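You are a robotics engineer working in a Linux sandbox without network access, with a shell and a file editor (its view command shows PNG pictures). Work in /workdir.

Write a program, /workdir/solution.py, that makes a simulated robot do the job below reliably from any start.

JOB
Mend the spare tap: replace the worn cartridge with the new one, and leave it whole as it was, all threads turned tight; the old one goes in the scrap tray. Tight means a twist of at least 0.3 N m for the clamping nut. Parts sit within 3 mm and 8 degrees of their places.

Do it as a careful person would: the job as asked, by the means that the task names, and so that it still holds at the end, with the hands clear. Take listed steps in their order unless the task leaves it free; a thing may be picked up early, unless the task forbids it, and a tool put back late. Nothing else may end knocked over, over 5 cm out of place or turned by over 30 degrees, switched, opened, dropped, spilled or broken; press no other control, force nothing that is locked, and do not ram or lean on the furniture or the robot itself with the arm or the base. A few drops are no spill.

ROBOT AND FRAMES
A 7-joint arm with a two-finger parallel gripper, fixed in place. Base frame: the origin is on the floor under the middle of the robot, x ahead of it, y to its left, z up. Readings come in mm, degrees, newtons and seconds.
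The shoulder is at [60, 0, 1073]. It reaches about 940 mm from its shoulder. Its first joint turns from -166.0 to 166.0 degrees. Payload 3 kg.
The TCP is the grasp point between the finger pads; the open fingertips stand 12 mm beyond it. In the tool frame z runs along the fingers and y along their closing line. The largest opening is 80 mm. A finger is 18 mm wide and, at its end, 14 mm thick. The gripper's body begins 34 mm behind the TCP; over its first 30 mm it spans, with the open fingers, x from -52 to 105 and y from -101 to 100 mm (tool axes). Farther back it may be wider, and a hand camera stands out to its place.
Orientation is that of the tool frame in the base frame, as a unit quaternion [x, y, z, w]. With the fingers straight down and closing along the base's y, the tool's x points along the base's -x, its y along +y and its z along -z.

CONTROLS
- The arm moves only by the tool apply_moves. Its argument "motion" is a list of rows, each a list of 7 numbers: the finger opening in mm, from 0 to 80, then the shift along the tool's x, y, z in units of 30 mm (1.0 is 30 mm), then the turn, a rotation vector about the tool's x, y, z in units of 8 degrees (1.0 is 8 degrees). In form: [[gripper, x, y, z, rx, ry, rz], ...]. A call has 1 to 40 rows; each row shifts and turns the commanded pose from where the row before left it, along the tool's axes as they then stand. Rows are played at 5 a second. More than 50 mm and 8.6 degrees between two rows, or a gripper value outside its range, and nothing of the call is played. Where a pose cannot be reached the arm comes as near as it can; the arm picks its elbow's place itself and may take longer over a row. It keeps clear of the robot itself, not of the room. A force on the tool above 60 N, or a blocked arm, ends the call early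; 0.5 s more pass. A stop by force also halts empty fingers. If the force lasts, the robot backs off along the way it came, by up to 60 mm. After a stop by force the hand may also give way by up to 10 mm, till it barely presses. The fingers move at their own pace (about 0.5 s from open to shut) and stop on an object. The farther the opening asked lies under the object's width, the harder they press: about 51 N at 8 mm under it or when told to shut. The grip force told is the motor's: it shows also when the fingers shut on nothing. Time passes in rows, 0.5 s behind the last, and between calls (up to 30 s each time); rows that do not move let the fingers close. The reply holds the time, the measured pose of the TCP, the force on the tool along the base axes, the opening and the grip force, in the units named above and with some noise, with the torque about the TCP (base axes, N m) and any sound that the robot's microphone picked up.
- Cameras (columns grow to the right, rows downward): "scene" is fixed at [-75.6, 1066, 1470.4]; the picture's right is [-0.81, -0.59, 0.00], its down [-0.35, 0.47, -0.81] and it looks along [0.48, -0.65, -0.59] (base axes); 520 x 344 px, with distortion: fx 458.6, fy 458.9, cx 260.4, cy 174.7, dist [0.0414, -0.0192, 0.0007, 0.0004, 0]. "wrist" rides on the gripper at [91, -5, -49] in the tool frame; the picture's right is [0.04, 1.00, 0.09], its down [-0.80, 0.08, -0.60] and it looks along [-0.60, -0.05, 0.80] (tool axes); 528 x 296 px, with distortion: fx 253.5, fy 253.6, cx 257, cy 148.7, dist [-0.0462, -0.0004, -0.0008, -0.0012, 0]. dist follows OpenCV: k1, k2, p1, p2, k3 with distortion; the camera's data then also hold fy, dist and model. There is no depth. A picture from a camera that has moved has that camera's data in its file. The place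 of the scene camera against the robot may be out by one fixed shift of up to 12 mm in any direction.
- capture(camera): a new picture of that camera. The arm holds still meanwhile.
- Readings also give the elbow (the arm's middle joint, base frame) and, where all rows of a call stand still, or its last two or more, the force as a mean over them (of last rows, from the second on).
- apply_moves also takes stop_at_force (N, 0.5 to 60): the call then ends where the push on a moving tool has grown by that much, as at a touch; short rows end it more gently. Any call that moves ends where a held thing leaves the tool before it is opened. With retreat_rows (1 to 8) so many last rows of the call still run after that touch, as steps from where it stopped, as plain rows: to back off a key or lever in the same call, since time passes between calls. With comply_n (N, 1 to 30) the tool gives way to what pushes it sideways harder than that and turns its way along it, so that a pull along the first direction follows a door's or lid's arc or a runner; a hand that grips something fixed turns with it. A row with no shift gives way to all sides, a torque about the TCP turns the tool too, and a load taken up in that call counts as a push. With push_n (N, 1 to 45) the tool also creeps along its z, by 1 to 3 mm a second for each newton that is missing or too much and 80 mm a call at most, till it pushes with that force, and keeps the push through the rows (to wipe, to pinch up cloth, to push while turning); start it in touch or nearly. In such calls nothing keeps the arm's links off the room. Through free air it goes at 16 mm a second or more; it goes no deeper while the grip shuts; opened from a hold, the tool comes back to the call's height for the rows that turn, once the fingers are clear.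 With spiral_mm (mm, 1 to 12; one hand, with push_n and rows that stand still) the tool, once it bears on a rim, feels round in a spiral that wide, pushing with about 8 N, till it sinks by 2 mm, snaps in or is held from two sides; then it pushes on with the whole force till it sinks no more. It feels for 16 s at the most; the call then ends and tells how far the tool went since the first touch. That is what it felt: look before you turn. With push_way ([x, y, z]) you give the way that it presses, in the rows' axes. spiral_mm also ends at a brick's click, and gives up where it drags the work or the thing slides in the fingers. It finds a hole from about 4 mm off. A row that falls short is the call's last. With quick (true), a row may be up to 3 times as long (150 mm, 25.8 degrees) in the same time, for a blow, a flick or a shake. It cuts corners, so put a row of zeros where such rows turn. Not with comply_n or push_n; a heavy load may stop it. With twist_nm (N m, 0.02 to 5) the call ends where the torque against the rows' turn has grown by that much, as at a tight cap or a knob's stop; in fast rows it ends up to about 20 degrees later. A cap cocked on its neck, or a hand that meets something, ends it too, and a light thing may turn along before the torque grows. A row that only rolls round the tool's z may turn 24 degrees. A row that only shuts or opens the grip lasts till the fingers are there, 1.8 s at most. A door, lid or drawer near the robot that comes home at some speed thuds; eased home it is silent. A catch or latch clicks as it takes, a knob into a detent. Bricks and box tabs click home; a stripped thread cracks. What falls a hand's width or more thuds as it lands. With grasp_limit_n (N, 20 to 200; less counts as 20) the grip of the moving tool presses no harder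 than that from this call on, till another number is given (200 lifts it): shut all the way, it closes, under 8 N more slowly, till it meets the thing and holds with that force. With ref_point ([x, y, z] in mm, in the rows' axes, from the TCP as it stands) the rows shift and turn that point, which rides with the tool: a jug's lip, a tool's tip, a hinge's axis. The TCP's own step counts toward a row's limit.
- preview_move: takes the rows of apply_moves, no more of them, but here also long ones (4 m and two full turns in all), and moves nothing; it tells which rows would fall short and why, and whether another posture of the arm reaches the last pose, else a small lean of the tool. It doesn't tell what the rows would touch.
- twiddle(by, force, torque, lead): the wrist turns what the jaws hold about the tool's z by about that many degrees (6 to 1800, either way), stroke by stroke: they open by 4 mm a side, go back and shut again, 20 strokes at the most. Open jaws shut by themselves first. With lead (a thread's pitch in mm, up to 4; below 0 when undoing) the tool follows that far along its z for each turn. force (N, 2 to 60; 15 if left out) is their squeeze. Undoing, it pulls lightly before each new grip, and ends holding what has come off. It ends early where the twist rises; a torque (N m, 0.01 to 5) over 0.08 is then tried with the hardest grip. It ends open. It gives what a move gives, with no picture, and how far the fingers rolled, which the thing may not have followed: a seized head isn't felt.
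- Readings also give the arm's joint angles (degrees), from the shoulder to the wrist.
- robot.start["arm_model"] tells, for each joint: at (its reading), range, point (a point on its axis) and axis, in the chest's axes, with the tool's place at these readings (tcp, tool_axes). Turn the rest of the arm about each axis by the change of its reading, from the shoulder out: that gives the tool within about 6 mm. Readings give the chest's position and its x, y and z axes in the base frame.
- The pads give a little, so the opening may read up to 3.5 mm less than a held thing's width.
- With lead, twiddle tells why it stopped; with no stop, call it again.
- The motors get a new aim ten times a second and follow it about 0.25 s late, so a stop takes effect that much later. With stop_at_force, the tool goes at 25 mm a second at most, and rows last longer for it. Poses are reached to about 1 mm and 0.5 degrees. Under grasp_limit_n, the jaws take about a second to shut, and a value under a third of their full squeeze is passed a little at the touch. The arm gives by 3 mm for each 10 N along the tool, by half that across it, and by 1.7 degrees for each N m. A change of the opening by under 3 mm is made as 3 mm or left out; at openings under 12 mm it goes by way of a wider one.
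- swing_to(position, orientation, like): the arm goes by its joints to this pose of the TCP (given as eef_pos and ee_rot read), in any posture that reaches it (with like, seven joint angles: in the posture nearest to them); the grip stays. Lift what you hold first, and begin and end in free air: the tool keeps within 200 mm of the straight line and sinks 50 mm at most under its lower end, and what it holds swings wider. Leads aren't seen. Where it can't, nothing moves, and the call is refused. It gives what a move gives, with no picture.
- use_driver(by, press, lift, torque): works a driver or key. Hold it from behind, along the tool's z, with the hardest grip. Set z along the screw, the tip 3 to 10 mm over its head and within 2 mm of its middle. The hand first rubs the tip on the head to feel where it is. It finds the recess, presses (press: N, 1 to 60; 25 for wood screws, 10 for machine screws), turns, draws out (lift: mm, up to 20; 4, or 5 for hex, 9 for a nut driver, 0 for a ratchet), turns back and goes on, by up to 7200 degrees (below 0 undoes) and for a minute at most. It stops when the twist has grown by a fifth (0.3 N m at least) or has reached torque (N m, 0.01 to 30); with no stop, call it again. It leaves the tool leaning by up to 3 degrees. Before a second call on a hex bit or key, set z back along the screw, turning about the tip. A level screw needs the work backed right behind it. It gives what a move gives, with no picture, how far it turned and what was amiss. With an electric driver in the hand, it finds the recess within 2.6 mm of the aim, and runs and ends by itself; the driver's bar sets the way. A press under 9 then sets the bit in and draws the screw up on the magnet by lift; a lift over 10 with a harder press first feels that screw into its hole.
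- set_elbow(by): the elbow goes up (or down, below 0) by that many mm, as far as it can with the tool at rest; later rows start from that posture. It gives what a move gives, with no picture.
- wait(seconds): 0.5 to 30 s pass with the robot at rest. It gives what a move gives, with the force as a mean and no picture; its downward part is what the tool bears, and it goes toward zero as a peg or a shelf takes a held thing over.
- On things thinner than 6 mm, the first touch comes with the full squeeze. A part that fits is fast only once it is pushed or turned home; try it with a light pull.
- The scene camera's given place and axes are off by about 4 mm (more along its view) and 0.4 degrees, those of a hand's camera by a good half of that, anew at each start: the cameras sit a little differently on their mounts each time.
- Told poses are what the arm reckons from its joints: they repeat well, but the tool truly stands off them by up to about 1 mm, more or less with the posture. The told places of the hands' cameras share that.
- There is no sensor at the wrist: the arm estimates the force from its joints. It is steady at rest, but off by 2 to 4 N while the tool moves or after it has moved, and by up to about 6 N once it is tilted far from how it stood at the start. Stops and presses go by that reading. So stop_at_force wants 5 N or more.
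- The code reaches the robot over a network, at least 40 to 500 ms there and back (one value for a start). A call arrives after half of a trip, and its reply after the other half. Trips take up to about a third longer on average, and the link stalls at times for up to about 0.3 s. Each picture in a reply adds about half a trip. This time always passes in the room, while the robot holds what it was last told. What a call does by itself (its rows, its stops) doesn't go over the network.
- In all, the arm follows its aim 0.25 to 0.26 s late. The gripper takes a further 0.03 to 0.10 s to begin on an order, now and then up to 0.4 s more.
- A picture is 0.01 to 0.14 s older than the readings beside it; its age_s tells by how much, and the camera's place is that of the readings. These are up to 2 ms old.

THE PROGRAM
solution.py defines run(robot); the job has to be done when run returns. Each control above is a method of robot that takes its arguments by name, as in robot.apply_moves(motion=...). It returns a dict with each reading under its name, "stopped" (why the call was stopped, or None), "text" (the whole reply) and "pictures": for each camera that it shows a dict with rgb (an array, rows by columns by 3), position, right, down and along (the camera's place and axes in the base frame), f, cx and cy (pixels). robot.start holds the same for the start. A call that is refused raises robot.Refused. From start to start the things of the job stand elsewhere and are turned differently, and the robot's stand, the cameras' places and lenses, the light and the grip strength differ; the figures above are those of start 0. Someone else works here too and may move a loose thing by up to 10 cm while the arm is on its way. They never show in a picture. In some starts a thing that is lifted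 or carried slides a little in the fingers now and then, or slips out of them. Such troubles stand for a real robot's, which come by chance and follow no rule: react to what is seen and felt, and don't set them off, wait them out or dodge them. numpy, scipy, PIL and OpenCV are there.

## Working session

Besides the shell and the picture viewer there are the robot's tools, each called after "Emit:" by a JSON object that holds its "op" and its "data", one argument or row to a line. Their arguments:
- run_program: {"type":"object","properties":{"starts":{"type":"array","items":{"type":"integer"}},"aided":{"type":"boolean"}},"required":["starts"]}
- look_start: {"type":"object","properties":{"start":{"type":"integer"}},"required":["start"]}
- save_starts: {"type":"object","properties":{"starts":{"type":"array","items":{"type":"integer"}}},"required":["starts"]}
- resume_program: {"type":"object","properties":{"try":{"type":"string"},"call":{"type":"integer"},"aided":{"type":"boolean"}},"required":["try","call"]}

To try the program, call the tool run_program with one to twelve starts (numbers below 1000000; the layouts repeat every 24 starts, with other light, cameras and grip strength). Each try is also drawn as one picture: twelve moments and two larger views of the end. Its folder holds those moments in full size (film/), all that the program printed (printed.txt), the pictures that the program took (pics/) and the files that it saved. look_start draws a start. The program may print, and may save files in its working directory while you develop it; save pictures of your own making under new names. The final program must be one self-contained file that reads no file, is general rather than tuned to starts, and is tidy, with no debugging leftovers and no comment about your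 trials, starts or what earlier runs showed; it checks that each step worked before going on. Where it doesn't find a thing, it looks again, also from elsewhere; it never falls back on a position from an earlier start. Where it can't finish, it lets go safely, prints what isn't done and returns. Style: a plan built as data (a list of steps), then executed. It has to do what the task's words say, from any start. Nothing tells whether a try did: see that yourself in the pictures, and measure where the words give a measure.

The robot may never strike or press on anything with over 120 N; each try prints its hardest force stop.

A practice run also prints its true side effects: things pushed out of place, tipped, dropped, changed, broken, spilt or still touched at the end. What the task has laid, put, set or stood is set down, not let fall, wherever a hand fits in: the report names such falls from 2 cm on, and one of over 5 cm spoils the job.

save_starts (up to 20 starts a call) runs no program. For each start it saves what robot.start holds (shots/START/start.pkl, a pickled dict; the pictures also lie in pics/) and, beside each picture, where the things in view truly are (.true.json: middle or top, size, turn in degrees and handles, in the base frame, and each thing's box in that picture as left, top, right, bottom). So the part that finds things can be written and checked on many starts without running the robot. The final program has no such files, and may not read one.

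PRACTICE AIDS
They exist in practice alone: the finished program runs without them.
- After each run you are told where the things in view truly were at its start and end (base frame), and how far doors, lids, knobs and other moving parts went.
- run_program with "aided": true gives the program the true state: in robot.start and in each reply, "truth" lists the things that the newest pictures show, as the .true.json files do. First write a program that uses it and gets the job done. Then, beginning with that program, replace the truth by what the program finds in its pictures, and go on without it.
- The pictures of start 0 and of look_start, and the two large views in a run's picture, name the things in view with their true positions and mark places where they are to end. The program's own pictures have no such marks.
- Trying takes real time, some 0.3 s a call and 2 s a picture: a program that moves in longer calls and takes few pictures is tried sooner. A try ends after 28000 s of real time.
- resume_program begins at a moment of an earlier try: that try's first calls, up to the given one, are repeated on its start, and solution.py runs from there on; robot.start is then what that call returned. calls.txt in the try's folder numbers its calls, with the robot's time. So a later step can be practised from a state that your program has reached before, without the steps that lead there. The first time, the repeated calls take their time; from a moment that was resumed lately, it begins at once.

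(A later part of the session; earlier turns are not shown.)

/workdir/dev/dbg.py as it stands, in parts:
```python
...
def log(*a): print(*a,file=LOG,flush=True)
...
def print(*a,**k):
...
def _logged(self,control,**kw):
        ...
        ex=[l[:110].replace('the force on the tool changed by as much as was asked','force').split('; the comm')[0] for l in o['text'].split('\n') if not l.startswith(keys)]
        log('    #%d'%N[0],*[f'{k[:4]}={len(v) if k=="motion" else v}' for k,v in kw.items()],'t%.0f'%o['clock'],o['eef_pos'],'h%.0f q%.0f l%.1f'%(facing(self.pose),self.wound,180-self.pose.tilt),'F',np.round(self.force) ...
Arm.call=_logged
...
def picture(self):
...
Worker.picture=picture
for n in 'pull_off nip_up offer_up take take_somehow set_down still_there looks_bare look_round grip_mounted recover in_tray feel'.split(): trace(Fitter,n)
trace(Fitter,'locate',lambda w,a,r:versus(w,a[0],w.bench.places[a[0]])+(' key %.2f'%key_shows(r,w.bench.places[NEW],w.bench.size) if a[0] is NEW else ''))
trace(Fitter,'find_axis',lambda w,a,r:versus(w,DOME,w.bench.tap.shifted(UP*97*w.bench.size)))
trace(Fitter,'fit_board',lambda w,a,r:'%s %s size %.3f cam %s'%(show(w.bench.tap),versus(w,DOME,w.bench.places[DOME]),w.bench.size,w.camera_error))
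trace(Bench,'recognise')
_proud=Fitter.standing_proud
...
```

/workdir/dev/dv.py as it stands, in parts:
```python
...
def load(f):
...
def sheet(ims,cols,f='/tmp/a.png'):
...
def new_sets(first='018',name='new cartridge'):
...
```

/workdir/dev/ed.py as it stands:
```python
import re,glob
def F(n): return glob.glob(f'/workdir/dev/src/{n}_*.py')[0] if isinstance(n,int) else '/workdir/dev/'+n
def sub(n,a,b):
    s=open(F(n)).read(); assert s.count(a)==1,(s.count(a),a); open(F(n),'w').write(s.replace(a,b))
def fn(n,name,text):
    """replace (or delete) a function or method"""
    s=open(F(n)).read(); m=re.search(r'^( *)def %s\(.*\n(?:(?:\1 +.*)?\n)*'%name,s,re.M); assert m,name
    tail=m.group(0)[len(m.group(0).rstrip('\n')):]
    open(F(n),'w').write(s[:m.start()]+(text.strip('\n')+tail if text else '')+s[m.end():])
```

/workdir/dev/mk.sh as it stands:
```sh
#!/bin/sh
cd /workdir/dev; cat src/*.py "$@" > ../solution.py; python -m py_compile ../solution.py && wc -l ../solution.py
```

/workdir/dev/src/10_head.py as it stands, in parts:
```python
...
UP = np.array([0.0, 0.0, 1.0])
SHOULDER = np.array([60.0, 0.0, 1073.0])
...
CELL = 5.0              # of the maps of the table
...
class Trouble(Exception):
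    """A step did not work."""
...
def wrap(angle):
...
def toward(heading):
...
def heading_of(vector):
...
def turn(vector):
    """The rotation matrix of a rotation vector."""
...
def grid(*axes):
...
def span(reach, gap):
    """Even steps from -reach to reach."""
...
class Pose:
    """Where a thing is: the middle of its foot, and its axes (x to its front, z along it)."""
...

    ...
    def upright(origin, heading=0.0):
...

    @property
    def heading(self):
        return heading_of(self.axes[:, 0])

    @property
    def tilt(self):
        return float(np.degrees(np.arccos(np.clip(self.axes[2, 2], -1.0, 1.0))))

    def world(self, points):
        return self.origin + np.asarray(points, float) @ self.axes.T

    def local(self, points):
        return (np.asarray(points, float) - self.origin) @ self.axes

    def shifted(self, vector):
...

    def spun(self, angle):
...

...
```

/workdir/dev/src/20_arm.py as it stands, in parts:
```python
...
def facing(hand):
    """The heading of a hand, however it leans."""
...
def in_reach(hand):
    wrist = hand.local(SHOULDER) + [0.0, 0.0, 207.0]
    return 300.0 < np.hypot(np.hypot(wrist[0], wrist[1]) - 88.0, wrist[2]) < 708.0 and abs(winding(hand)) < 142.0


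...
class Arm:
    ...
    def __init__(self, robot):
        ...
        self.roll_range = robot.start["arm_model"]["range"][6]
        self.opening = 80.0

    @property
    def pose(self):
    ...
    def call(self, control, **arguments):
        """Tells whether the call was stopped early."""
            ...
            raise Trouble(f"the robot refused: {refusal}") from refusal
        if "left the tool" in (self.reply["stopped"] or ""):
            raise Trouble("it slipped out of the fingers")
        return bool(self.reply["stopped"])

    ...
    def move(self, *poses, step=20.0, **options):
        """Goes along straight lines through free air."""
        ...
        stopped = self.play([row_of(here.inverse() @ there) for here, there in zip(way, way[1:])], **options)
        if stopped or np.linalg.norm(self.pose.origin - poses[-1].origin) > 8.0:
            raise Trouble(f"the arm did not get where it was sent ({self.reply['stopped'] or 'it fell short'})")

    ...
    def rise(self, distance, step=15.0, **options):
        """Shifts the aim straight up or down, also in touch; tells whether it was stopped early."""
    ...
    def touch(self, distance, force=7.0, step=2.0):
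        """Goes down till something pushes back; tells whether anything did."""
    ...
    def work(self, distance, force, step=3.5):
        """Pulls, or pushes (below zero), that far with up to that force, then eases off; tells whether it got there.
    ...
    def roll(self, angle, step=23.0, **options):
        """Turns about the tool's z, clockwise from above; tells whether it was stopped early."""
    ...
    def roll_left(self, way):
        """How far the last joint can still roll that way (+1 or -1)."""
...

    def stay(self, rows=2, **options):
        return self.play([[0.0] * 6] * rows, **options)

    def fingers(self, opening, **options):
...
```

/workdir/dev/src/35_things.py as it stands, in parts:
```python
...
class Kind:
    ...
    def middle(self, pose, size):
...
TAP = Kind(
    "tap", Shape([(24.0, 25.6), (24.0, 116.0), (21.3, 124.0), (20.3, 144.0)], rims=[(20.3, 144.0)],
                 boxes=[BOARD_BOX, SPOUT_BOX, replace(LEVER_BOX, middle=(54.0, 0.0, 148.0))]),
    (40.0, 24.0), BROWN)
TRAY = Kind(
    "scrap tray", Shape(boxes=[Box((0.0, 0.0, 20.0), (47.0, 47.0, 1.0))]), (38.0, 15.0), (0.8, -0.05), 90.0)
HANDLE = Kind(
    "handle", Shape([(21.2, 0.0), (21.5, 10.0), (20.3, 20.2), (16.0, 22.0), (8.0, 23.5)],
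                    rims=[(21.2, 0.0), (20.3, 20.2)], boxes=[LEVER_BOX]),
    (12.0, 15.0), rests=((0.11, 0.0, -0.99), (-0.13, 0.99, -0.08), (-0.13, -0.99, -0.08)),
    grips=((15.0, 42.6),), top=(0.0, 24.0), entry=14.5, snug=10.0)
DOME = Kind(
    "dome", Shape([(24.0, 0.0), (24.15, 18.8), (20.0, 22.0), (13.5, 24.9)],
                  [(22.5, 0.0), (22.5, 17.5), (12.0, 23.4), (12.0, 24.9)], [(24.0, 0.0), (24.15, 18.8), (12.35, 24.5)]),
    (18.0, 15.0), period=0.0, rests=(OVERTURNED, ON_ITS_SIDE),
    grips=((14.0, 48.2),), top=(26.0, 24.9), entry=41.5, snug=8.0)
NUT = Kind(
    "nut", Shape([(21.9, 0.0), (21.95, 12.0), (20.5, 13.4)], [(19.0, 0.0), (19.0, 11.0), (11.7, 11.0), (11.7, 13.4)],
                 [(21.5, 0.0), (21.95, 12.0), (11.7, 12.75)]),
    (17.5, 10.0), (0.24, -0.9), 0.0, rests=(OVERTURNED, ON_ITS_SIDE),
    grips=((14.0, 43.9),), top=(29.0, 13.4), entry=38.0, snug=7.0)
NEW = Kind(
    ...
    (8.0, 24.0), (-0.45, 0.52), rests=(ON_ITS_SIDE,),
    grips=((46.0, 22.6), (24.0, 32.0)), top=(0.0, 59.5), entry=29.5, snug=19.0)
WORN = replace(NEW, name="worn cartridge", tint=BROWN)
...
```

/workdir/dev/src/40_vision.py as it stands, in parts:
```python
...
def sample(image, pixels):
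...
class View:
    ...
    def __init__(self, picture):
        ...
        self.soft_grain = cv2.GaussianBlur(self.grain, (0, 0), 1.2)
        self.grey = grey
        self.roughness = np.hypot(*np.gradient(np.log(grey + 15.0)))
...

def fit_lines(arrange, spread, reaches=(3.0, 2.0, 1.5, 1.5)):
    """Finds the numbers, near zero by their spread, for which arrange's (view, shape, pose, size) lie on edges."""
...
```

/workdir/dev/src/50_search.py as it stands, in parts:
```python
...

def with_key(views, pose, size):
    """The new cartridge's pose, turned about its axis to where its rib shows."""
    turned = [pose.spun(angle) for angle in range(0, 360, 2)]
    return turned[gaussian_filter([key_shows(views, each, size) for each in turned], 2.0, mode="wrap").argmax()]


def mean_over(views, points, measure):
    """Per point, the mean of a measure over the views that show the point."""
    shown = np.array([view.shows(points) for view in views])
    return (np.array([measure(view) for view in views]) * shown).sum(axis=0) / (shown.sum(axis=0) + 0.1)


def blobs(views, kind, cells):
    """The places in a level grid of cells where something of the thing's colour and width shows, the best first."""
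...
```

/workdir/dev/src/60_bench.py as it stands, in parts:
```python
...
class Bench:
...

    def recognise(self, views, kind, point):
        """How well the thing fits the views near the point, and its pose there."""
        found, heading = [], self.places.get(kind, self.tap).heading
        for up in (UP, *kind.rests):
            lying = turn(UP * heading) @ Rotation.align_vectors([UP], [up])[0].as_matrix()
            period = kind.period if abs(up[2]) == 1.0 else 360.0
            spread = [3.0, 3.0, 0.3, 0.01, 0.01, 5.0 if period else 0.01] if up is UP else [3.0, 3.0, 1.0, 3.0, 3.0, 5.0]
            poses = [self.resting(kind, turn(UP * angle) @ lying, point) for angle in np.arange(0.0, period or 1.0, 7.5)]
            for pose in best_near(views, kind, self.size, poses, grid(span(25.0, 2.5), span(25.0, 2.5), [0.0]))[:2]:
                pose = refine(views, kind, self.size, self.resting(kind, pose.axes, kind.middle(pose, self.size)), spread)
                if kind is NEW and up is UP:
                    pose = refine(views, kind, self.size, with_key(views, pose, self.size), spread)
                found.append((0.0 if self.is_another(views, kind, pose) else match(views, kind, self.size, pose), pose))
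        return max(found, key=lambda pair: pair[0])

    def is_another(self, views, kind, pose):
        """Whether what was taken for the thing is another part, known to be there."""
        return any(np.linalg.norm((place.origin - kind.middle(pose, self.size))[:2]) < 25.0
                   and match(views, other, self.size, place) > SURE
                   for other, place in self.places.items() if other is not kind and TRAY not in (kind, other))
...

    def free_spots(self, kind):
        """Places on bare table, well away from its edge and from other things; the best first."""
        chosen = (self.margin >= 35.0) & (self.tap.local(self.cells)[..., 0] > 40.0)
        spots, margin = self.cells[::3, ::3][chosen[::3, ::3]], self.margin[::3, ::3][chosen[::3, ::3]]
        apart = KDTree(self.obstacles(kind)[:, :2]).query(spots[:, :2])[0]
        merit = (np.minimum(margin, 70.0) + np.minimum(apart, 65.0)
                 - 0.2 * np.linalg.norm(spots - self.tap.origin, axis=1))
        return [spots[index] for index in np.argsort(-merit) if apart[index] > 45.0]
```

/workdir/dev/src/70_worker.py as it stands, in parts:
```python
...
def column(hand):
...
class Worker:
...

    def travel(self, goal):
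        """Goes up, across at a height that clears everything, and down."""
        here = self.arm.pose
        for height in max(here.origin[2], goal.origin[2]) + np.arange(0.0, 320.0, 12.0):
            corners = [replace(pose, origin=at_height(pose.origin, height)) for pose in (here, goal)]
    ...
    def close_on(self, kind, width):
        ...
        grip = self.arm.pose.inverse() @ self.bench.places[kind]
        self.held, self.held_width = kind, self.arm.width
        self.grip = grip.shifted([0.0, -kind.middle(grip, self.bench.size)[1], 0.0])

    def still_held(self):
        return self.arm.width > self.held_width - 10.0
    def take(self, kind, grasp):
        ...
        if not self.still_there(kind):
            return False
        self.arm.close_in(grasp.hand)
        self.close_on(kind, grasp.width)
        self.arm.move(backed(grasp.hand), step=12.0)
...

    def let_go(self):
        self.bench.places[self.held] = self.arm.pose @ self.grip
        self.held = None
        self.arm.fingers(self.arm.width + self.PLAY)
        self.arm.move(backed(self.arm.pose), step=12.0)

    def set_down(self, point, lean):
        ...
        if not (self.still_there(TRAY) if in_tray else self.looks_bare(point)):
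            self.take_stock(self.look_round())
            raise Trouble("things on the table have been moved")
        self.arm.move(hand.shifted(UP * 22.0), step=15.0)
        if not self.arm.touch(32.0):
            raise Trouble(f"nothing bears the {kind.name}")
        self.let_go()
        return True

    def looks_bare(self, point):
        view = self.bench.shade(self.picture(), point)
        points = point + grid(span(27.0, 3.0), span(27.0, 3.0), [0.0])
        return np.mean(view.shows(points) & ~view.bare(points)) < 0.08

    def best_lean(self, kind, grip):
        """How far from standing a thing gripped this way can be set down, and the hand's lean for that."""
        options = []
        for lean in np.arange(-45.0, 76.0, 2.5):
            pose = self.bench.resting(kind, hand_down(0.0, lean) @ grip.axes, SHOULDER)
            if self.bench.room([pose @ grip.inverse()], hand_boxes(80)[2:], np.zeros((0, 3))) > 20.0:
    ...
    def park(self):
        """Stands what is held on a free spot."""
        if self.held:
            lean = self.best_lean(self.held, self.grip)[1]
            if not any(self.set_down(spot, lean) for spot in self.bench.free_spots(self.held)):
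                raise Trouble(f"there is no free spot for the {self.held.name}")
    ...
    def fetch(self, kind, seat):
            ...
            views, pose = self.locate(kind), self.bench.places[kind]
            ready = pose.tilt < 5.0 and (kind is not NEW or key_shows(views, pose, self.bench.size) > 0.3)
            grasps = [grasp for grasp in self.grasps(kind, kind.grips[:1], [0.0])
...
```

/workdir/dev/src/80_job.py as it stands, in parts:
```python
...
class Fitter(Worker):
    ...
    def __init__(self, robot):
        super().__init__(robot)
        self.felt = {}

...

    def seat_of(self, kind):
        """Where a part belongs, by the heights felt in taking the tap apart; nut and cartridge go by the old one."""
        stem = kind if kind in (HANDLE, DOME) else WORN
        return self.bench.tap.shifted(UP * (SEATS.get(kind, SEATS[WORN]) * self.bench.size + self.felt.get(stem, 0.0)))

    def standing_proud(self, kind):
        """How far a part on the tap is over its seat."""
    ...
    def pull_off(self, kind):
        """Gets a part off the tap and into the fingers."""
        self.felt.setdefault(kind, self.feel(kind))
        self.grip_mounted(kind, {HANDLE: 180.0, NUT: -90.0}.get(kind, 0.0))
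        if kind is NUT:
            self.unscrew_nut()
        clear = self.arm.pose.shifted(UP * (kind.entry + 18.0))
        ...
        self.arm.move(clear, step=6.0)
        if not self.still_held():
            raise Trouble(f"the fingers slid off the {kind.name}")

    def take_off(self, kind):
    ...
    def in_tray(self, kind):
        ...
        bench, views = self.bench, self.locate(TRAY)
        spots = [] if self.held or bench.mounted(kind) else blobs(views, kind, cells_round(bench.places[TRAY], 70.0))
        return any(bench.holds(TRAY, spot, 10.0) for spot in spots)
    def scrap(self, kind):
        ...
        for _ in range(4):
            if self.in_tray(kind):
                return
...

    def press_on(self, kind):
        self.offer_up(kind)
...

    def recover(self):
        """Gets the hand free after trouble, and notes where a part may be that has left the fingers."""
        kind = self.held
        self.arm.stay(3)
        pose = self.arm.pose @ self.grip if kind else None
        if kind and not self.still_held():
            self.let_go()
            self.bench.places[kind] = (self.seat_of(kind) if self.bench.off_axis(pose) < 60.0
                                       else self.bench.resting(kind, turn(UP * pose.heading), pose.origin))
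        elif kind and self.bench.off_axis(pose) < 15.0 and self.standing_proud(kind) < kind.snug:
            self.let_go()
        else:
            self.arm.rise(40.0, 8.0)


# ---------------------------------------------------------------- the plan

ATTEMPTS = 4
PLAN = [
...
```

```bash
cd /workdir/dev; cat > k.py <<'E'
from dv import *
A=np.arange(360)
def profile(W,p,size,z=26.0,rad=17.3,lim=115):
    tot=0
    for v in W:
        P=p.world(size*(np.array([toward(a) for a in A])*rad+UP*z))
        r=np.log(sample(cv2.GaussianBlur(v.rgb[...,0],(0,0),.8),v.project(P))+15)
        tot=tot+(r-np.maximum(np.roll(r,17),np.roll(r,-17)))*v.shows(P)*(abs(wrap(A-heading_of(p.local(v.camera.origin))))<lim)
    return gaussian_filter(np.maximum(tot,0),3,mode='wrap')
def stem(W,p,size,z):
    tot=0
    for v in W:
        P=p.world(size*(np.array([toward(a) for a in A])*5+UP*z))
        tot=tot+sample(v.rgb[...,0],v.project(P))
    return np.degrees(np.angle((tot*np.exp(4j*np.radians(A))).sum()))/4
seen=set()
for r,i,W,p,size,t,b in new_sets():
    if (r,tuple(t['centre'])) in seen: continue
    seen.add((r,tuple(t['centre'])))
    q=best_near(W,NEW,size,[p.spun(40)],grid(span(5,2.5),span(5,2.5),[0.0]))[0]
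    q=refine(W,NEW,size,q,[3,3,.3,.01,.01,5]); m0=match(W,NEW,size,q)
    q2=refine(W,NEW,size,refine(W,NEW,size,q,[3,3,2,8,8,5]),[3,3,2,8,8,5]); m1=match(W,NEW,size,q2)
    if m1>m0+.06: q=q2
    q=q.spun(p.heading-q.heading); out=[]
    for z,lim in ((26,115),(26.7,115),(25,115),(26,135)):
        f=profile(W,q,size,z,17.3,lim); out.append('%3d %.2f/%.2f'%(wrap(f.argmax()),f.max(),f[abs(wrap(A-f.argmax()))>20].max()))
    print(r,i,out,'stem',np.array([stem(W,q,size,z) for z in (59,59.5)]))
E
python k.py
```

```text
018_start10 3 ['  1 0.20/0.01', '  1 0.34/0.02', ' 15 0.07/0.02', '  1 0.20/0.01'] stem [-43.87 -43.5 ]
018_start10 6 [' -2 0.88/0.03', ' -2 1.02/0.01', ' -2 0.63/0.06', ' -2 0.88/0.03'] stem [-44.99  44.76]
018_start2 3 ['  0 0.42/0.05', '  0 0.59/0.06', ' -2 0.21/0.08', '  0 0.42/0.05'] stem [44.97 44.94]
018_start5 3 [' -2 0.62/0.19', ' -2 0.64/0.15', ' -3 0.58/0.22', ' -2 0.62/0.13'] stem [43.5  43.23]
018_start5 6 [' -1 0.98/0.13', ' -1 1.06/0.11', ' -1 0.87/0.11', ' -1 0.99/0.01'] stem [-44.81 -44.93]
021_start1 12 [' -3 1.05/0.05', ' -2 1.16/0.03', ' -4 0.88/0.08', ' -3 1.05/0.05'] stem [43.77 44.02]
021_start11 8 ['  1 0.64/0.06', '  1 0.72/0.06', '  1 0.51/0.07', '  0 0.52/0.06'] stem [-44.57 -44.21]
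021_start3 8 ['  0 0.79/0.00', '  0 0.98/0.01', '  0 0.50/0.00', '  0 0.82/0.00'] stem [44.16 44.15]
021_start3 12 ['  0 1.01/0.00', '  0 1.17/0.00', '  0 0.76/0.00', '  0 1.01/0.00'] stem [43.77 43.87]
021_start4 12 [' -3 1.21/0.04', ' -2 1.34/0.04', ' -3 1.04/0.04', ' -3 1.21/0.00'] stem [41.96 42.36]
021_start6 12 ['  1 0.83/0.01', '  1 1.16/0.01', '  3 0.48/0.01', '  1 0.83/0.01'] stem [44.09 44.68]
```

```bash
cd /workdir/dev; python - <<'E'
from ed import *
# key
fn(50,'key_shows','')
fn(50,'with_key','''
def with_key(views, pose, size):
    """How clearly the light top of a cartridge's rib shows, and the cartridge's pose with its front turned there."""
    angles = np.arange(360.0)
    points = pose.world(size * (17.3 * np.array([toward(angle) for angle in angles]) + 26.8 * UP))
    marks = np.zeros(360)
    for view in views:
        light = np.log(sample(view.red, view.project(points)) + 15.0)
        seen = view.shows(points) & (np.abs(wrap(angles - heading_of(pose.local(view.camera.origin)))) < 120.0)
        marks += seen * (light - np.maximum(np.roll(light, 17), np.roll(light, -17)))
    marks = gaussian_filter(np.maximum(marks, 0.0), 3.0, mode="wrap")
    return marks.max(), pose.spun(angles[marks.argmax()])
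''')
sub(40,'self.grey = grey','self.grey, self.red = grey, red')
sub(70,'''pose.tilt < 5.0 and (kind is not NEW or key_shows(views, pose, self.bench.size) > 0.3)''','''pose.tilt < 3.0 and (kind is not NEW or with_key(views, pose, self.bench.size)[0] > 0.3)''')
fn(60,'recognise','''
    def recognise(self, views, kind, point):
        """How well the thing fits the views near the point, and its pose there."""
        found, heading = [], self.places.get(kind, self.tap).heading
        for up in (UP, *kind.rests):
            lying = turn(UP * heading) @ Rotation.align_vectors([UP], [up])[0].as_matrix()
            period = kind.period if abs(up[2]) == 1.0 else 360.0
            spin = 5.0 if period else 0.01
            poses = [self.resting(kind, turn(UP * angle) @ lying, point) for angle in np.arange(0.0, period or 1.0, 7.5)]
            for pose in best_near(views, kind, self.size, poses, grid(span(25.0, 2.5), span(25.0, 2.5), [0.0]))[:2]:
                pose = self.resting(kind, pose.axes, kind.middle(pose, self.size))
                flat = refine(views, kind, self.size, pose, [3.0, 3.0, 0.3, 0.01, 0.01, spin])
                propped = refine(views, kind, self.size, flat, [3.0, 3.0, 2.0, 8.0, 8.0, spin])
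                found += [(match(views, kind, self.size, flat), flat), (match(views, kind, self.size, propped) - 0.07, propped)]
        mark, pose = max(found, key=lambda pair: pair[0])
        if kind is NEW and pose.tilt < 20.0:
            pose = with_key(views, pose, self.size)[1]
        return 0.0 if self.is_another(views, kind, pose) else mark, pose
''')
sub(40,'reaches=(3.0, 2.0, 1.5, 1.5)','reaches=(3.0, 3.0, 2.0, 2.0, 1.5, 1.5)')
# arm
sub(20,'return 300.0 <','return 235.0 <')
sub(20,'''        if "left the tool" in (self.reply["stopped"] or ""):
            raise Trouble("it slipped out of the fingers")
''','''        if "left the tool" in (self.reply["stopped"] or "") or self.width < self.least_width:
            self.least_width = -np.inf
            raise Trouble("it slipped in the fingers")
''')
sub(20,'''        self.opening = 80.0
''','''        self.opening = 80.0
        self.least_width = -np.inf      # fingers that close further have lost their hold
''')
sub(20,'''        if stopped or np.linalg.norm(self.pose.origin - poses[-1].origin) > 8.0:''','''        if stopped or np.linalg.norm(self.pose.origin - poses[-1].origin) > 18.0:''')
sub(20,'''    def stay(self''','''    @property
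    def askew(self):
        """Whether the upper arm has wound itself up, which would in time run the first joint to its end."""
        return abs(self.reply["joint angles"][2]) > 50.0

    def unwind(self):
        self.call("set_elbow", by=200.0)
        if self.askew:
            joints = self.reply["joint angles"]
            like = [heading_of(self.pose.origin - SHOULDER), 0.0, 0.0, joints[3], 0.0, *joints[5:]]
            self.call("swing_to", position=self.reply["eef_pos"], orientation=self.reply["ee_rot"], like=like)

    def stay(self''')
# things
sub(35,'grips=((46.0, 22.6), (24.0, 32.0))','grips=((45.0, 22.6), (24.0, 32.0))')
sub(35,'entry=38.0, snug=7.0','entry=38.0, snug=9.0')
# worker
sub(70,'''        here = self.arm.pose
        for height in max(''','''        if self.arm.askew:
            self.unwind()
        here = self.arm.pose
        for height in max(''')
sub(70,'''    def travel(self''','''    def unwind(self):
        """Brings the arm back to its usual posture, in free air over where the hand is."""
        for hand in column(self.arm.pose) + column(self.arm.pose.shifted(UP * 135.0)):
            if self.has_room(column(hand), 29.0) and in_reach(hand.shifted(UP * 60.0)):
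                self.arm.move(hand.shifted(UP * 60.0))
                return self.arm.unwind()

    def travel(self''')
sub(70,'''self.held, self.held_width = kind, self.arm.width
''','''self.held, self.held_width = kind, self.arm.width
        self.arm.least_width = self.arm.width - 6.0
''')
fn(70,'still_held','')
sub(70,'''        self.held = None
        self.arm.fingers(self.arm.width + self.PLAY)
        self.arm.move(backed''','''        self.open_up()
        self.arm.move(backed''')
sub(70,'''    def let_go(self''','''    def open_up(self):
        self.held, self.arm.least_width = None, -np.inf
        self.arm.fingers(self.held_width + self.PLAY)

    def let_go(self''')
sub(70,'''            self.take_stock(self.look_round())
            raise Trouble("things on the table have been moved")
        self.arm.move(hand.shifted(UP * 22.0), step=15.0)
        if not self.arm.touch(32.0):''','''            return False
        self.arm.move(hand.shifted(UP * 26.0), step=15.0)
        if not self.arm.touch(40.0):''')
fn(70,'looks_bare','''
    def looks_bare(self, point):
        """Looks whether a spot is still free; what has been put there is noted as being in the way."""
        view = self.bench.shade(self.picture(), point)
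        points = point + grid(span(27.0, 3.0), span(27.0, 3.0), [0.0])
        taken = view.shows(points) & ~view.bare(points)
        if taken.mean() > 0.08:
            self.bench.clutter = np.vstack([self.bench.clutter, *(points[taken] + UP * z for z in (20.0, 40.0, 60.0))])
        return taken.mean() <= 0.08
''')
sub(70,'''            if not any(self.set_down(spot, lean) for spot in self.bench.free_spots(self.held)):''','''            if not any(self.set_down(spot, lean) for spot in self.bench.free_spots(self.held)):''')
fn(60,'free_spots','''
    def free_spots(self, kind):
        """Places on bare table, well away from its edge and from other things; the best first."""
        def apart(points):
            return KDTree(self.obstacles(kind)[:, :2]).query(points[..., :2])[0]

        chosen = (self.margin >= 35.0) & (self.tap.local(self.cells)[..., 0] > 40.0)
        spots, margin = self.cells[::3, ::3][chosen[::3, ::3]], self.margin[::3, ::3][chosen[::3, ::3]]
        merit = (np.minimum(margin, 70.0) + np.minimum(apart(spots), 65.0)
                 - 0.2 * np.linalg.norm(spots - self.tap.origin, axis=1))
        return (spot for spot in spots[np.argsort(-merit)] if apart(spot) > 45.0)
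''')
# job
sub(80,'''        self.held = None
        self.arm.fingers(width + self.PLAY)
        self.arm.roll(self.arm.roll_left(-way))''','''        if self.held:
            self.open_up()
        self.arm.roll(self.arm.roll_left(-way))''')
sub(80,'''        if not self.still_held():
            raise Trouble(f"the fingers slid off the {kind.name}")
''','')
sub(80,'''        self.arm.fingers(self.arm.width + self.PLAY)
        return sorted''','''        self.open_up()
        return sorted''')
sub(80,'''            self.arm.fingers(self.arm.width + self.PLAY)
            idle''','''            self.open_up()
            idle''')
sub(80,'''        self.let_go()
        if twist <''','''        self.arm.rise(65.0)
        if twist <''')
sub(80,'''            if self.in_tray(kind):''','''            if not self.held and self.in_tray(kind):''')
sub(80,'''[] if self.held or bench.mounted(kind) else''','''[] if bench.mounted(kind) else''')
fn(80,'press_on','''
    def point_lever(self):
        """Looks where the lever points, and turns it to the tap's front within the handle's play on the stem."""
        bench = self.bench
        views = [self.look(bench.tap.world([45.0, 0.0, 148.0]), bench.tap.heading + swing, 190.0) for swing in (-50.0, 50.0)]
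        poses = [self.seat_of(HANDLE).spun(angle) for angle in span(12.0, 1.0)]
        pose = best_near(views, HANDLE, bench.size, poses, grid([0.0], [0.0], span(2.0, 1.0)))[0]
        astray = wrap(refine(views, HANDLE, bench.size, pose, [0.5, 0.5, 1.0, 0.5, 0.5, 3.0]).heading - bench.tap.heading)
        if abs(astray) > 2.0:
            self.grip_mounted(HANDLE, 180.0)
            self.arm.roll(astray, 0.5, twist_nm=0.4)
            self.let_go()

    def press_on(self, kind):
        self.offer_up(kind)
        self.arm.work(-20.0, 9.0)
        self.let_go()
        if kind is HANDLE:
            self.point_lever()
        if all(self.feel(kind, press) > self.HOME for press in (46.0, 50.0)):
            raise Trouble(f"the {kind.name} is not home")
''')
fn(80,'recover','''
    def recover(self):
        """Gets the hand free after trouble, and notes what has become of the part that it held."""
        kind, bench = self.held, self.bench
        self.arm.stay(3)
        if kind in (NEW, WORN) and 5.0 < self.arm.width < self.held_width - 6.0:    # caught again by its stem
            self.grip, self.held_width = self.grip @ Pose.upright(UP * -17.0), self.arm.width
        if kind:
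            pose = self.arm.pose @ self.grip
            if self.arm.width < self.held_width - 6.0:
                self.let_go()
                bench.places[kind] = (self.seat_of(kind) if bench.off_axis(pose) < 60.0
                                      else bench.resting(kind, turn(UP * pose.heading), pose.origin))
            elif bench.off_axis(pose) < 15.0 and self.standing_proud(kind) < kind.snug:
                self.let_go()
        self.arm.rise(30.0, 8.0)
''')
sub(80,'ATTEMPTS = 4','ATTEMPTS = 6')
s=open('dbg.py').read()
s=s.replace("key_shows(r,w.bench.places[NEW],w.bench.size)","with_key(r,w.bench.places[NEW],w.bench.size)[0]").replace("'h%.0f q%.0f l%.1f'%(facing(self.pose),self.wound,180-self.pose.tilt)","'h%.0f q%.0f j%.0f l%.0f'%(facing(self.pose),self.wound,o['joint angles'][2],180-self.pose.tilt)").replace("'pull_off nip_up","'unwind point_lever pull_off nip_up").replace(" set_down still"," still")
open('dbg.py','w').write(s)
E
cat > k.py <<'E'
from dv import *
seen=set()
for r,i,W,p,size,t,b in new_sets():
    if (r,tuple(t['centre'])) in seen: continue
    seen.add((r,tuple(t['centre'])))
    t0=time.time(); m,q=b.recognise(W,NEW,p.origin+[5,-7,24]); print(r,'%.2f'%m,q.origin-p.origin,'yaw %.1f tilt %.1f key %.2f %.0fs'%(wrap(q.heading-p.heading),q.tilt,with_key(W,q,size)[0],time.time()-t0))
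E
python k.py; ./mk.sh dbg.py
```

```text
018_start10 0.61 [-0.5  -0.26  0.05] yaw 0.2 tilt 0.0 key 0.34 2s
018_start10 0.66 [-0.45  0.12 -0.1 ] yaw -1.9 tilt 0.0 key 1.04 2s
018_start2 0.63 [0.55 0.24 0.04] yaw -0.3 tilt 0.0 key 0.64 2s
018_start5 0.67 [-0.29  0.18  0.11] yaw -1.8 tilt 0.0 key 0.66 2s
018_start5 0.68 [-0.77  0.02 -0.03] yaw -0.9 tilt 0.0 key 1.15 2s
021_start1 0.67 [ 0.03  0.52 -0.14] yaw -2.3 tilt 0.0 key 1.18 2s
021_start11 0.48 [4.04 4.21 2.36] yaw -1.3 tilt 10.6 key 0.64 3s
021_start3 0.61 [0.01 0.3  0.22] yaw -0.2 tilt 0.0 key 1.07 2s
021_start3 0.63 [-0.49 -0.26  0.32] yaw -0.3 tilt 0.0 key 1.23 2s
021_start4 0.67 [ 0.51  0.06 -0.13] yaw -2.3 tilt 0.0 key 1.35 2s
021_start6 0.61 [-0.15  0.05  0.13] yaw 1.1 tilt 0.0 key 1.29 2s
1457 ../solution.py
```

```bash
cd /workdir/dev; python - <<'E'
from ed import *
fn(80,'seat_of','''
    def seat_of(self, kind):
        """Where a part belongs, by the heights felt in taking the tap apart; the nut may not have sat tight then."""
        datum = self.felt.get(kind if kind in (HANDLE, DOME) else WORN, self.felt.get(DOME, 0.0))
        return self.bench.tap.shifted(UP * (SEATS.get(kind, SEATS[WORN]) * self.bench.size + datum))
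''')
sub(80,'''        self.felt.setdefault(kind, self.feel(kind))
''','''        self.feel(kind)
        if kind in SEATS:
            self.felt.setdefault(kind, self.bench.places[kind].origin[2] - self.bench.table - SEATS[kind] * self.bench.size)
''')
sub(80,'self.felt = {}','self.felt = {}      # how far over its nominal height each part was first felt')
E
./mk.sh dbg.py; cat > sm.sh <<'E'
#!/bin/sh
# short summary of runs
for d in /workdir/runs/$1_start*; do echo "## ${d##*/}"; grep -E "< locate|< find_axis|HELD|> unwind|> locate|> grip_mounted handle" $d/log.txt | awk '/> locate/{n=$3;next} /unwind/{u++;next} /grip_mounted/{g++;next} {if($1=="HELD"){if($NF>2)print;next}; sub(/cpu.*/,""); sub(/< locate +TRUE-est/,n); sub(/< find_axis.*TRUE-est/,"axis"); sub(/ tilt 0/,""); gsub(/ +/," "); printf "%s; ",$0} END{print "unwinds",u,"handle grips",g}'; awk '/> offer_up/{n=$3;f=1} /  proud/&&f{printf "%s %s; ",n,$2;f=0} /< feel/{s=s" "$3} /spir=/{printf "SPIRAL "} END{print "feels",s}' $d/log.txt; done
E
chmod +x sm.sh
```

```text
1459 ../solution.py
```

Emit:
{"op": "run_program", "data": {
  "starts": [6,11,17,7,8,9],
  "aided": true
}}

```text
start 6: the program ran to its end; ended at 781 s after 390 calls; force stops 0; side effects: none; picture: runs/023_start6/film.png
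truly, at the start (base frame, mm): new cartridge middle [409.0, 406.0, 766.0], turned 54.0 degrees; dome cover middle [490.0, 446.0, 846.0], turned -90.0 degrees; mixer handle middle [455.0, 447.0, 880.0], turned -90.0 degrees; scrap tray top [366.0, 239.0, 739.0], turned -18.0 degrees; scrap tray middle [366.0, 239.0, 746.0], turned -18.0 degrees
truly, at the end (base frame, mm): dome cover middle [490.0, 446.0, 846.0], turned -90.0 degrees; mixer handle middle [455.0, 446.0, 879.0], turned -90.0 degrees; worn cartridge middle [363.0, 240.0, 770.0], turned -89.0 degrees; scrap tray top [366.0, 239.0, 739.0], turned -18.0 degrees; spare tap leaflet middle [730.0, 404.0, 868.0], turned -92.0 degrees; scrap tray middle [366.0, 239.0, 746.0], turned -18.0 degrees; dish soap bar middle [573.0, 155.0, 747.0], turned -58.0 degrees
truly, parts that move: green mailer left inner wall turns from 90 (shut) to 0 (open) degrees: 0 at the start, 0 to 0 on the way, 0 at the end; green mailer left wall top turns from 90 (shut) to 0 (open) degrees: 0 at the start, 0 to 0 on the way, 0 at the end; green mailer left back ear turns from 90 (shut) to 0 (open) degrees: 0 at the start, 0 to 0 on the way, 0 at the end; green mailer left outer wall turns from 90 (shut) to 0 (open) degrees: 0 at the start, 0 to 0 on the way, 0 at the end; green mailer left lid wing turns from 90 (shut) to 0 (open) degrees: 0 at the start, 0 to 0 on the way, 0 at the end; green mailer left front ear turns from 90 (shut) to 0 (open) degrees: -0 at the start, -0 to -0 on the way, -0 at the end; green mailer tuck flap turns from 90 (shut) to 0 (open) degrees: -0 at the start, -0 to -0 on the way, -0 at the end; green mailer back wall turns from 90 (shut) to 0 (open) degrees: -0 at the start, -0 to -0 on the way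, -0 at the end
pull the handle off and put it aside: it slipped in the fingers
screw the nut tight: it slipped in the fingers
the nut bore a twist of 0.67 N m
the tap is mended

start 11: the program ran to its end; ended at 858 s after 367 calls; force stops 0; side effects: none; picture: runs/023_start11/film.png
truly, at the start (base frame, mm): new cartridge middle [658.0, -118.0, 769.0], turned -79.0 degrees; dome cover middle [734.0, -47.0, 845.0], turned -135.0 degrees; mixer handle middle [709.0, -23.0, 877.0], turned -135.0 degrees; scrap tray top [595.0, 25.0, 741.0], turned -47.0 degrees; scrap tray middle [595.0, 25.0, 748.0], turned -47.0 degrees
truly, at the end (base frame, mm): dome cover middle [734.0, -47.0, 845.0], turned -135.0 degrees; mixer handle middle [709.0, -23.0, 877.0], turned -134.0 degrees; worn cartridge middle [594.0, 26.0, 771.0], turned -135.0 degrees; scrap tray top [595.0, 25.0, 741.0], turned -47.0 degrees; spare tap leaflet middle [845.0, -200.0, 870.0], turned -139.0 degrees; scrap tray middle [595.0, 25.0, 748.0], turned -47.0 degrees
truly, parts that move: green mailer left inner wall turns from 90 (shut) to 0 (open) degrees: 0 at the start, 0 to 0 on the way, 0 at the end; green mailer left wall top turns from 90 (shut) to 0 (open) degrees: 0 at the start, 0 to 0 on the way, 0 at the end; green mailer left outer wall turns from 90 (shut) to 0 (open) degrees: 0 at the start, 0 to 0 on the way, 0 at the end; green mailer left front ear turns from 90 (shut) to 0 (open) degrees: -0 at the start, -0 to -0 on the way, -0 at the end; green mailer left back ear turns from 90 (shut) to 0 (open) degrees: 0 at the start, 0 to 0 on the way, 0 at the end; green mailer left lid wing turns from 90 (shut) to 0 (open) degrees: 0 at the start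, 0 to 0 on the way, 0 at the end; green mailer back wall turns from 90 (shut) to 0 (open) degrees: -0 at the start, -0 to -0 on the way, -0 at the end; green mailer front wall turns from 90 (shut) to 0 (open) degrees: 0 at the start, 0 to 0 on the way, 0 at the end
the nut bore a twist of 0.67 N m
the tap is mended

start 17: the program ran to its end; ended at 892 s after 380 calls; force stops 0; side effects: none; picture: runs/023_start17/film.png
truly, at the start (base frame, mm): new cartridge middle [577.0, 178.0, 771.0], turned 55.0 degrees; dome cover middle [551.0, 274.0, 852.0], turned -99.0 degrees; mixer handle middle [515.0, 279.0, 885.0], turned -99.0 degrees; scrap tray top [380.0, 205.0, 744.0], turned -19.0 degrees; scrap tray middle [380.0, 205.0, 751.0], turned -19.0 degrees; spare tap leaflet middle [756.0, 185.0, 873.0], turned -97.0 degrees
truly, at the end (base frame, mm): new cartridge middle [550.0, 274.0, 852.0], turned -96.0 degrees; clamping nut middle [551.0, 274.0, 850.0], turned 118.0 degrees; dome cover middle [551.0, 274.0, 852.0], turned -99.0 degrees; mixer handle middle [399.0, 289.0, 758.0], turned -117.0 degrees; worn cartridge middle [379.0, 205.0, 775.0], turned -99.0 degrees; scrap tray top [380.0, 205.0, 744.0], turned -19.0 degrees; spare tap leaflet middle [756.0, 185.0, 873.0], turned -97.0 degrees; scrap tray middle [380.0, 205.0, 751.0], turned -19.0 degrees; dish soap bar middle [558.0, 8.0, 751.0], turned -44.0 degrees
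truly, parts that move: green mailer left inner wall turns from 90 (shut) to 0 (open) degrees: 0 at the start, 0 to 0 on the way, 0 at the end; green mailer left wall top turns from 90 (shut) to 0 (open) degrees: 0 at the start, 0 to 0 on the way, 0 at the end; green mailer left outer wall turns from 90 (shut) to 0 (open) degrees: 0 at the start, 0 to 0 on the way, 0 at the end; green mailer left back ear turns from 90 (shut) to 0 (open) degrees: 0 at the start, 0 to 0 on the way, 0 at the end; green mailer left lid wing turns from 90 (shut) to 0 (open) degrees: 0 at the start, 0 to 0 on the way, 0 at the end; green mailer left front ear turns from 90 (shut) to 0 (open) degrees: -0 at the start, -0 to -0 on the way, -0 at the end; green mailer front wall turns from 90 (shut) to 0 (open) degrees: 0 at the start, 0 to 0 on the way, 0 at the end; green mailer back wall turns from 90 (shut) to 0 (open) degrees: -0 at the start, -0 to -0 on the way, -0 at the end
pull the handle off and put it aside: it slipped in the fingers
the nut bore a twist of 0.60 N m
press the handle on: it slipped in the fingers
looking for the handle
press the handle on: the fingers cannot get at the handle
press the handle on: the fingers cannot get at the handle
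press the handle on: the fingers cannot get at the handle
press the handle on: the fingers cannot get at the handle
press the handle on: the fingers cannot get at the handle
not done: press the handle on; take the hand away

start 7: the program ran to its end; ended at 734 s after 356 calls; force stops 0; side effects: none; picture: runs/023_start7/film.png
truly, at the start (base frame, mm): new cartridge middle [347.0, 599.0, 774.0], turned 51.0 degrees; dome cover middle [474.0, 571.0, 856.0], turned -82.0 degrees; mixer handle middle [438.0, 565.0, 890.0], turned -82.0 degrees; scrap tray top [418.0, 338.0, 747.0], turned -42.0 degrees; green mailer front wall middle [378.0, 38.0, 745.0], turned to 0.0 degrees (shut 90.0, open 0.0); green mailer middle [471.0, 31.0, 745.0], turned -94.0 degrees; green mailer left front ear middle [389.0, 165.0, 745.0], turned to -0.0 degrees (shut 90.0, open 0.0); green mailer left outer wall middle [481.0, 166.0, 745.0], turned to 0.0 degrees (shut 90.0, open 0.0); green mailer left wall top middle [484.0, 200.0, 745.0], turned to 0.0 degrees (shut 90.0, open 0.0); green mailer right front ear middle [369.0, -89.0, 745.0], turned to -0.0 degrees (shut 90.0, open 0.0); green mailer back wall middle [564.0, 24.0, 745.0], turned to -0.0 degrees (shut 90.0, open 0.0); green mailer left inner wall middle [487.0, 235.0, 745.0], turned to 0.0 degrees (shut 90.0, open 0.0); green mailer left back ear middle [572.0, 151.0, 745.0], turned to 0.0 degrees (shut 90.0, open 0.0); green mailer right outer wall middle [460.0, -104.0, 745.0], turned to 0.0 degrees (shut 90.0, open 0.0); green mailer right wall top middle [458.0, -138.0, 745.0], turned to 0.0 degrees (shut 90.0, open 0.0); green mailer right back ear middle [552.0, -103.0, 745.0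], turned to 0.0 degrees (shut 90.0, open 0.0)
truly, at the end (base frame, mm): dome cover middle [474.0, 571.0, 856.0], turned -82.0 degrees; mixer handle middle [438.0, 565.0, 890.0], turned -82.0 degrees; worn cartridge middle [418.0, 340.0, 778.0], turned -85.0 degrees; scrap tray top [418.0, 338.0, 747.0], turned -42.0 degrees; spare tap leaflet middle [709.0, 590.0, 876.0], turned -81.0 degrees; scrap tray middle [418.0, 338.0, 754.0], turned -42.0 degrees; green mailer left inner wall middle [487.0, 235.0, 745.0], turned to 0.0 degrees (shut 90.0, open 0.0)
truly, parts that move: green mailer front wall turns from 90 (shut) to 0 (open) degrees: 0 at the start, 0 to 0 on the way, 0 at the end; green mailer left front ear turns from 90 (shut) to 0 (open) degrees: -0 at the start, -0 to -0 on the way, -0 at the end; green mailer left outer wall turns from 90 (shut) to 0 (open) degrees: 0 at the start, 0 to 0 on the way, 0 at the end; green mailer left wall top turns from 90 (shut) to 0 (open) degrees: 0 at the start, 0 to 0 on the way, 0 at the end; green mailer right front ear turns from 90 (shut) to 0 (open) degrees: -0 at the start, -0 to -0 on the way, -0 at the end; green mailer back wall turns from 90 (shut) to 0 (open) degrees: -0 at the start, -0 to -0 on the way, -0 at the end; green mailer left inner wall turns from 90 (shut) to 0 (open) degrees: 0 at the start, 0 to 0 on the way, 0 at the end; green mailer left back ear turns from 90 (shut) to 0 (open) degrees: 0 at the start, 0 to 0 on the way, 0 at the end
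the nut bore a twist of 0.67 N m
the tap is mended

start 8: the program ran to its end; ended at 707 s after 354 calls; force stops 0; side effects: none; picture: runs/023_start8/film.png
truly, at the start (base frame, mm): new cartridge middle [188.0, 468.0, 768.0], turned 100.0 degrees; dome cover middle [232.0, 651.0, 848.0], turned -55.0 degrees; mixer handle middle [203.0, 631.0, 881.0], turned -55.0 degrees; scrap tray top [282.0, 393.0, 742.0], turned 77.0 degrees; scrap tray middle [282.0, 393.0, 749.0], turned 77.0 degrees; green mailer left inner wall middle [347.0, 314.0, 740.0], turned to 0.0 degrees (shut 90.0, open 0.0)
truly, at the end (base frame, mm): 
truly, parts that move: green mailer left inner wall turns from 90 (shut) to 0 (open) degrees: 0 at the start, 0 to 0 on the way, 0 at the end
the nut bore a twist of 0.61 N m
the tap is mended

start 9: the program ran to its end; ended at 407 s after 139 calls; force stops 0; side effects: tp nut is still touched; picture: runs/023_start9/film.png
truly, at the start (base frame, mm): new cartridge middle [186.0, 354.0, 775.0], turned -118.0 degrees; dome cover middle [182.0, 644.0, 854.0], turned -57.0 degrees; mixer handle middle [153.0, 625.0, 887.0], turned -57.0 degrees; scrap tray top [229.0, 490.0, 749.0], turned -56.0 degrees
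truly, at the end (base frame, mm): 
unscrew the nut and put it aside: there is no free spot for the nut
unscrew the nut and put it aside: there is no free spot for the nut
unscrew the nut and put it aside: there is no free spot for the nut
unscrew the nut and put it aside: there is no free spot for the nut
unscrew the nut and put it aside: there is no free spot for the nut
unscrew the nut and put it aside: there is no free spot for the nut
set down what is held: there is no free spot for the nut
set down what is held: there is no free spot for the nut
set down what is held: there is no free spot for the nut
set down what is held: there is no free spot for the nut
set down what is held: there is no free spot for the nut
set down what is held: there is no free spot for the nut
not done: unscrew the nut and put it aside; put the worn cartridge in the scrap tray; press the new cartridge in; screw the nut tight; press the dome on; press the handle on; take the hand away
```

```bash
cd /workdir/dev; ./sm.sh 023
```

```text
## 023_start11
axis [-0. 0.2 -0.5] yaw -0.4 ; scrap [-0.1 -0.8 0.4] yaw 90.0 ; scrap [-0. -0.3 0.5] yaw 89.8 ; new [-3.9 -4.3 -0.7] yaw 0.3 tilt 10 key 0.64 ; new [-0.5 -0.3 -0.2] yaw 0.3 key 1.08 ; nut [-0.7 -0.6 0.1] yaw 101.9 ; dome [ 0. -0.7 -0.1] yaw -0.5 ; handle [-0.4 -0.7 -0.2] yaw 0.1 ; unwinds  handle grips 1
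new 9.7; nut 6.0; dome 0.6; handle 1.7; feels  0.18 0.37 0.68 0.16 -0.20 -0.18 -0.10 0.00
## 023_start17
handle [-0.1 -0.2 -0.3] yaw -0.9 ; axis [ 0.1 -0. -0.7] yaw -0.1 ; scrap [-0.2 0.4 1.3] yaw 0.2 ;   HELD worn cartridge TRUE-est [-0.4 -0.6  0.3] yaw -0.4 tilt 4
scrap [0. 0.3 1.3] yaw -89.8 ; new [ 0.5 0. -0.7] yaw 0.2 key 0.64 ; nut [ 0.2 -0.3 -0.3] yaw 14.7 ; dome [ 0.1 0.2 -0.3] yaw 0.0 ; handle [-0.5 -0.3 -0.2] yaw -0.7 ; handle [-0.7 0. -0.5] yaw 0.6 ; handle [-0.9 -0.1 -0.5] yaw 0.5 ; handle [-0.9 -0.1 -0.5] yaw 0.5 ; handle [-1. -0.1 -0.4] yaw 0.4 ; handle [-0.8 -0.1 -0.4] yaw 0.5 ; unwinds 3 handle grips 1
new 16.0; nut 5.0; dome 1.3; feels  0.07 0.07 1.11 0.14 -0.30 -0.14 -0.10
## 023_start6
  HELD handle TRUE-est [-0.7  0.5 -3.5] yaw 1.4 tilt 3
handle [-0.1 -0.4 -0.8] yaw -0.5 ; axis [-0.6 -0.7 -1.3] yaw 0.6 ; scrap [-2.3 -1.3 -1.7] yaw -0.1 ;   HELD worn cartridge TRUE-est [-1.7 -0.9 -3.3] yaw 0.7 tilt 8
scrap [-1.3 1.7 -1.6] yaw -0.1 ; new [-0.2 -0.7 -1. ] yaw 1.7 key 1.38 ; nut [ 0.4 -0.5 -0.7] yaw -102.8 ; nut [ 0.1 -1. -0.7] yaw -102.7 ; dome [ 0.4 -1.1 -0.6] yaw -0.4 ; handle [-0.2 -0.4 -0.6] yaw -0.5 ; unwinds 2 handle grips 2
new 15.3; nut 7.0; dome 1.1; handle 13.0; SPIRAL feels  0.10 0.08 1.34 -0.11 -0.20 0.16 -0.20 -0.40
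## 023_start7
axis [ 0.8 0.5 -0.2] yaw -0.4 ; scrap [ 0.9 -1.3 5.5] yaw -0.0 ; scrap [0.7 1.2 5.4] yaw 0.1 ; new [ 0.9 0.3 -0.1] yaw 2.4 key 1.62 ; nut [0.4 0.8 0.2] yaw 108.6 ; dome [0.3 0.2 0.2] yaw -0.4 ; handle [-0.3 1. 0.3] yaw -0.5 ; unwinds 2 handle grips 1
new 13.4; nut 6.5; dome -0.8; handle 12.4; SPIRAL feels  -0.02 0.48 0.16 -0.18 -0.20 -0.25 -0.40 0.00
## 023_start8
axis [-0.5 0.1 -0.8] yaw 0.1 ; scrap [-0.1 -0.3 -0.5] yaw 89.5 ; scrap [-0.4 -0.4 -0.4] yaw 89.0 ; new [-0.3 0.5 -1. ] yaw 1.3 key 0.66 ; < locate ; dome [ 0.2 -0.1 -0.4] yaw 0.1 ; handle [-0.9 0.5 -0.5] yaw -1.0 ; unwinds 1 handle grips 1
new 15.7; nut 6.6; dome 1.1; handle 1.0; feels  0.10 -0.10 -0.07 -0.07 0.20 0.10 -0.20 -0.40
## 023_start9
axis [-0.1 0.1 -0.9] yaw -0.4 ; unwinds 1 handle grips 1
feels  0.19 -0.18 0.48
```

```bash
cd /workdir/dev; cat >> dv.py <<'E'
KINDS={k.name:k for k in (TAP,TRAY,HANDLE,DOME,NUT,NEW,WORN)}
class Loader(pickle.Unpickler):
    def persistent_load(s,i): return KINDS[i[1]] if i[0]=='K' else Pose(np.array(i[1]),np.array(i[2]))
def state(run,n):
    d=Loader(open(f'/workdir/runs/{run}/step{n}.state','rb')).load()
    f=Fitter.__new__(Fitter); f.__dict__.update(d['f']); f.bench=Bench.__new__(Bench); f.bench.__dict__.update(d['b']); return f
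def plan_view(b,V=None,sc=3):
    im=np.dstack([np.clip(b.margin*3+40*(b.margin>0),0,255)]*3) if V is None else np.dstack([mean_over(V,b.cells,lambda v:v.read(v.rgb[...,c],b.cells)) for c in range(3)])
    im=cv2.resize(im.astype(np.uint8),None,fx=sc,fy=sc,interpolation=cv2.INTER_NEAREST)
    if V is None:
        for q in (b.tap.local(b.obstacles())-b.tap.local(b.cells[0,0]))/CELL*sc: cv2.circle(im,(int(q[1]),int(q[0])),0,(255,0,0))
    return im
E
cat > k.py <<'E'
from dv import *
b=state('023_start9',4).bench; print(len(list(b.free_spots(NUT))))
c=state('023_start17',9).bench; v=views('023_start17','locate')[-1]; c.places[HANDLE]=Pose(*v.d['places']['handle'])
V=views('023_start17','look_round')[-6:]; c.chart([c.shade(x,c.tap.origin) for x in V])
sheet([plan_view(b,views('023_start9','look_round')),plan_view(b),plan_view(c,V),plan_view(c)],2)
print(c.places[HANDLE].origin,c.places[HANDLE].tilt)
E
python k.py; awk '/STEP 4/,0' ../runs/023_start9/log.txt | grep -E "looks_bare"
```

```text
128
[431.89 272.84 740.49] 0.00017366477921571823
```

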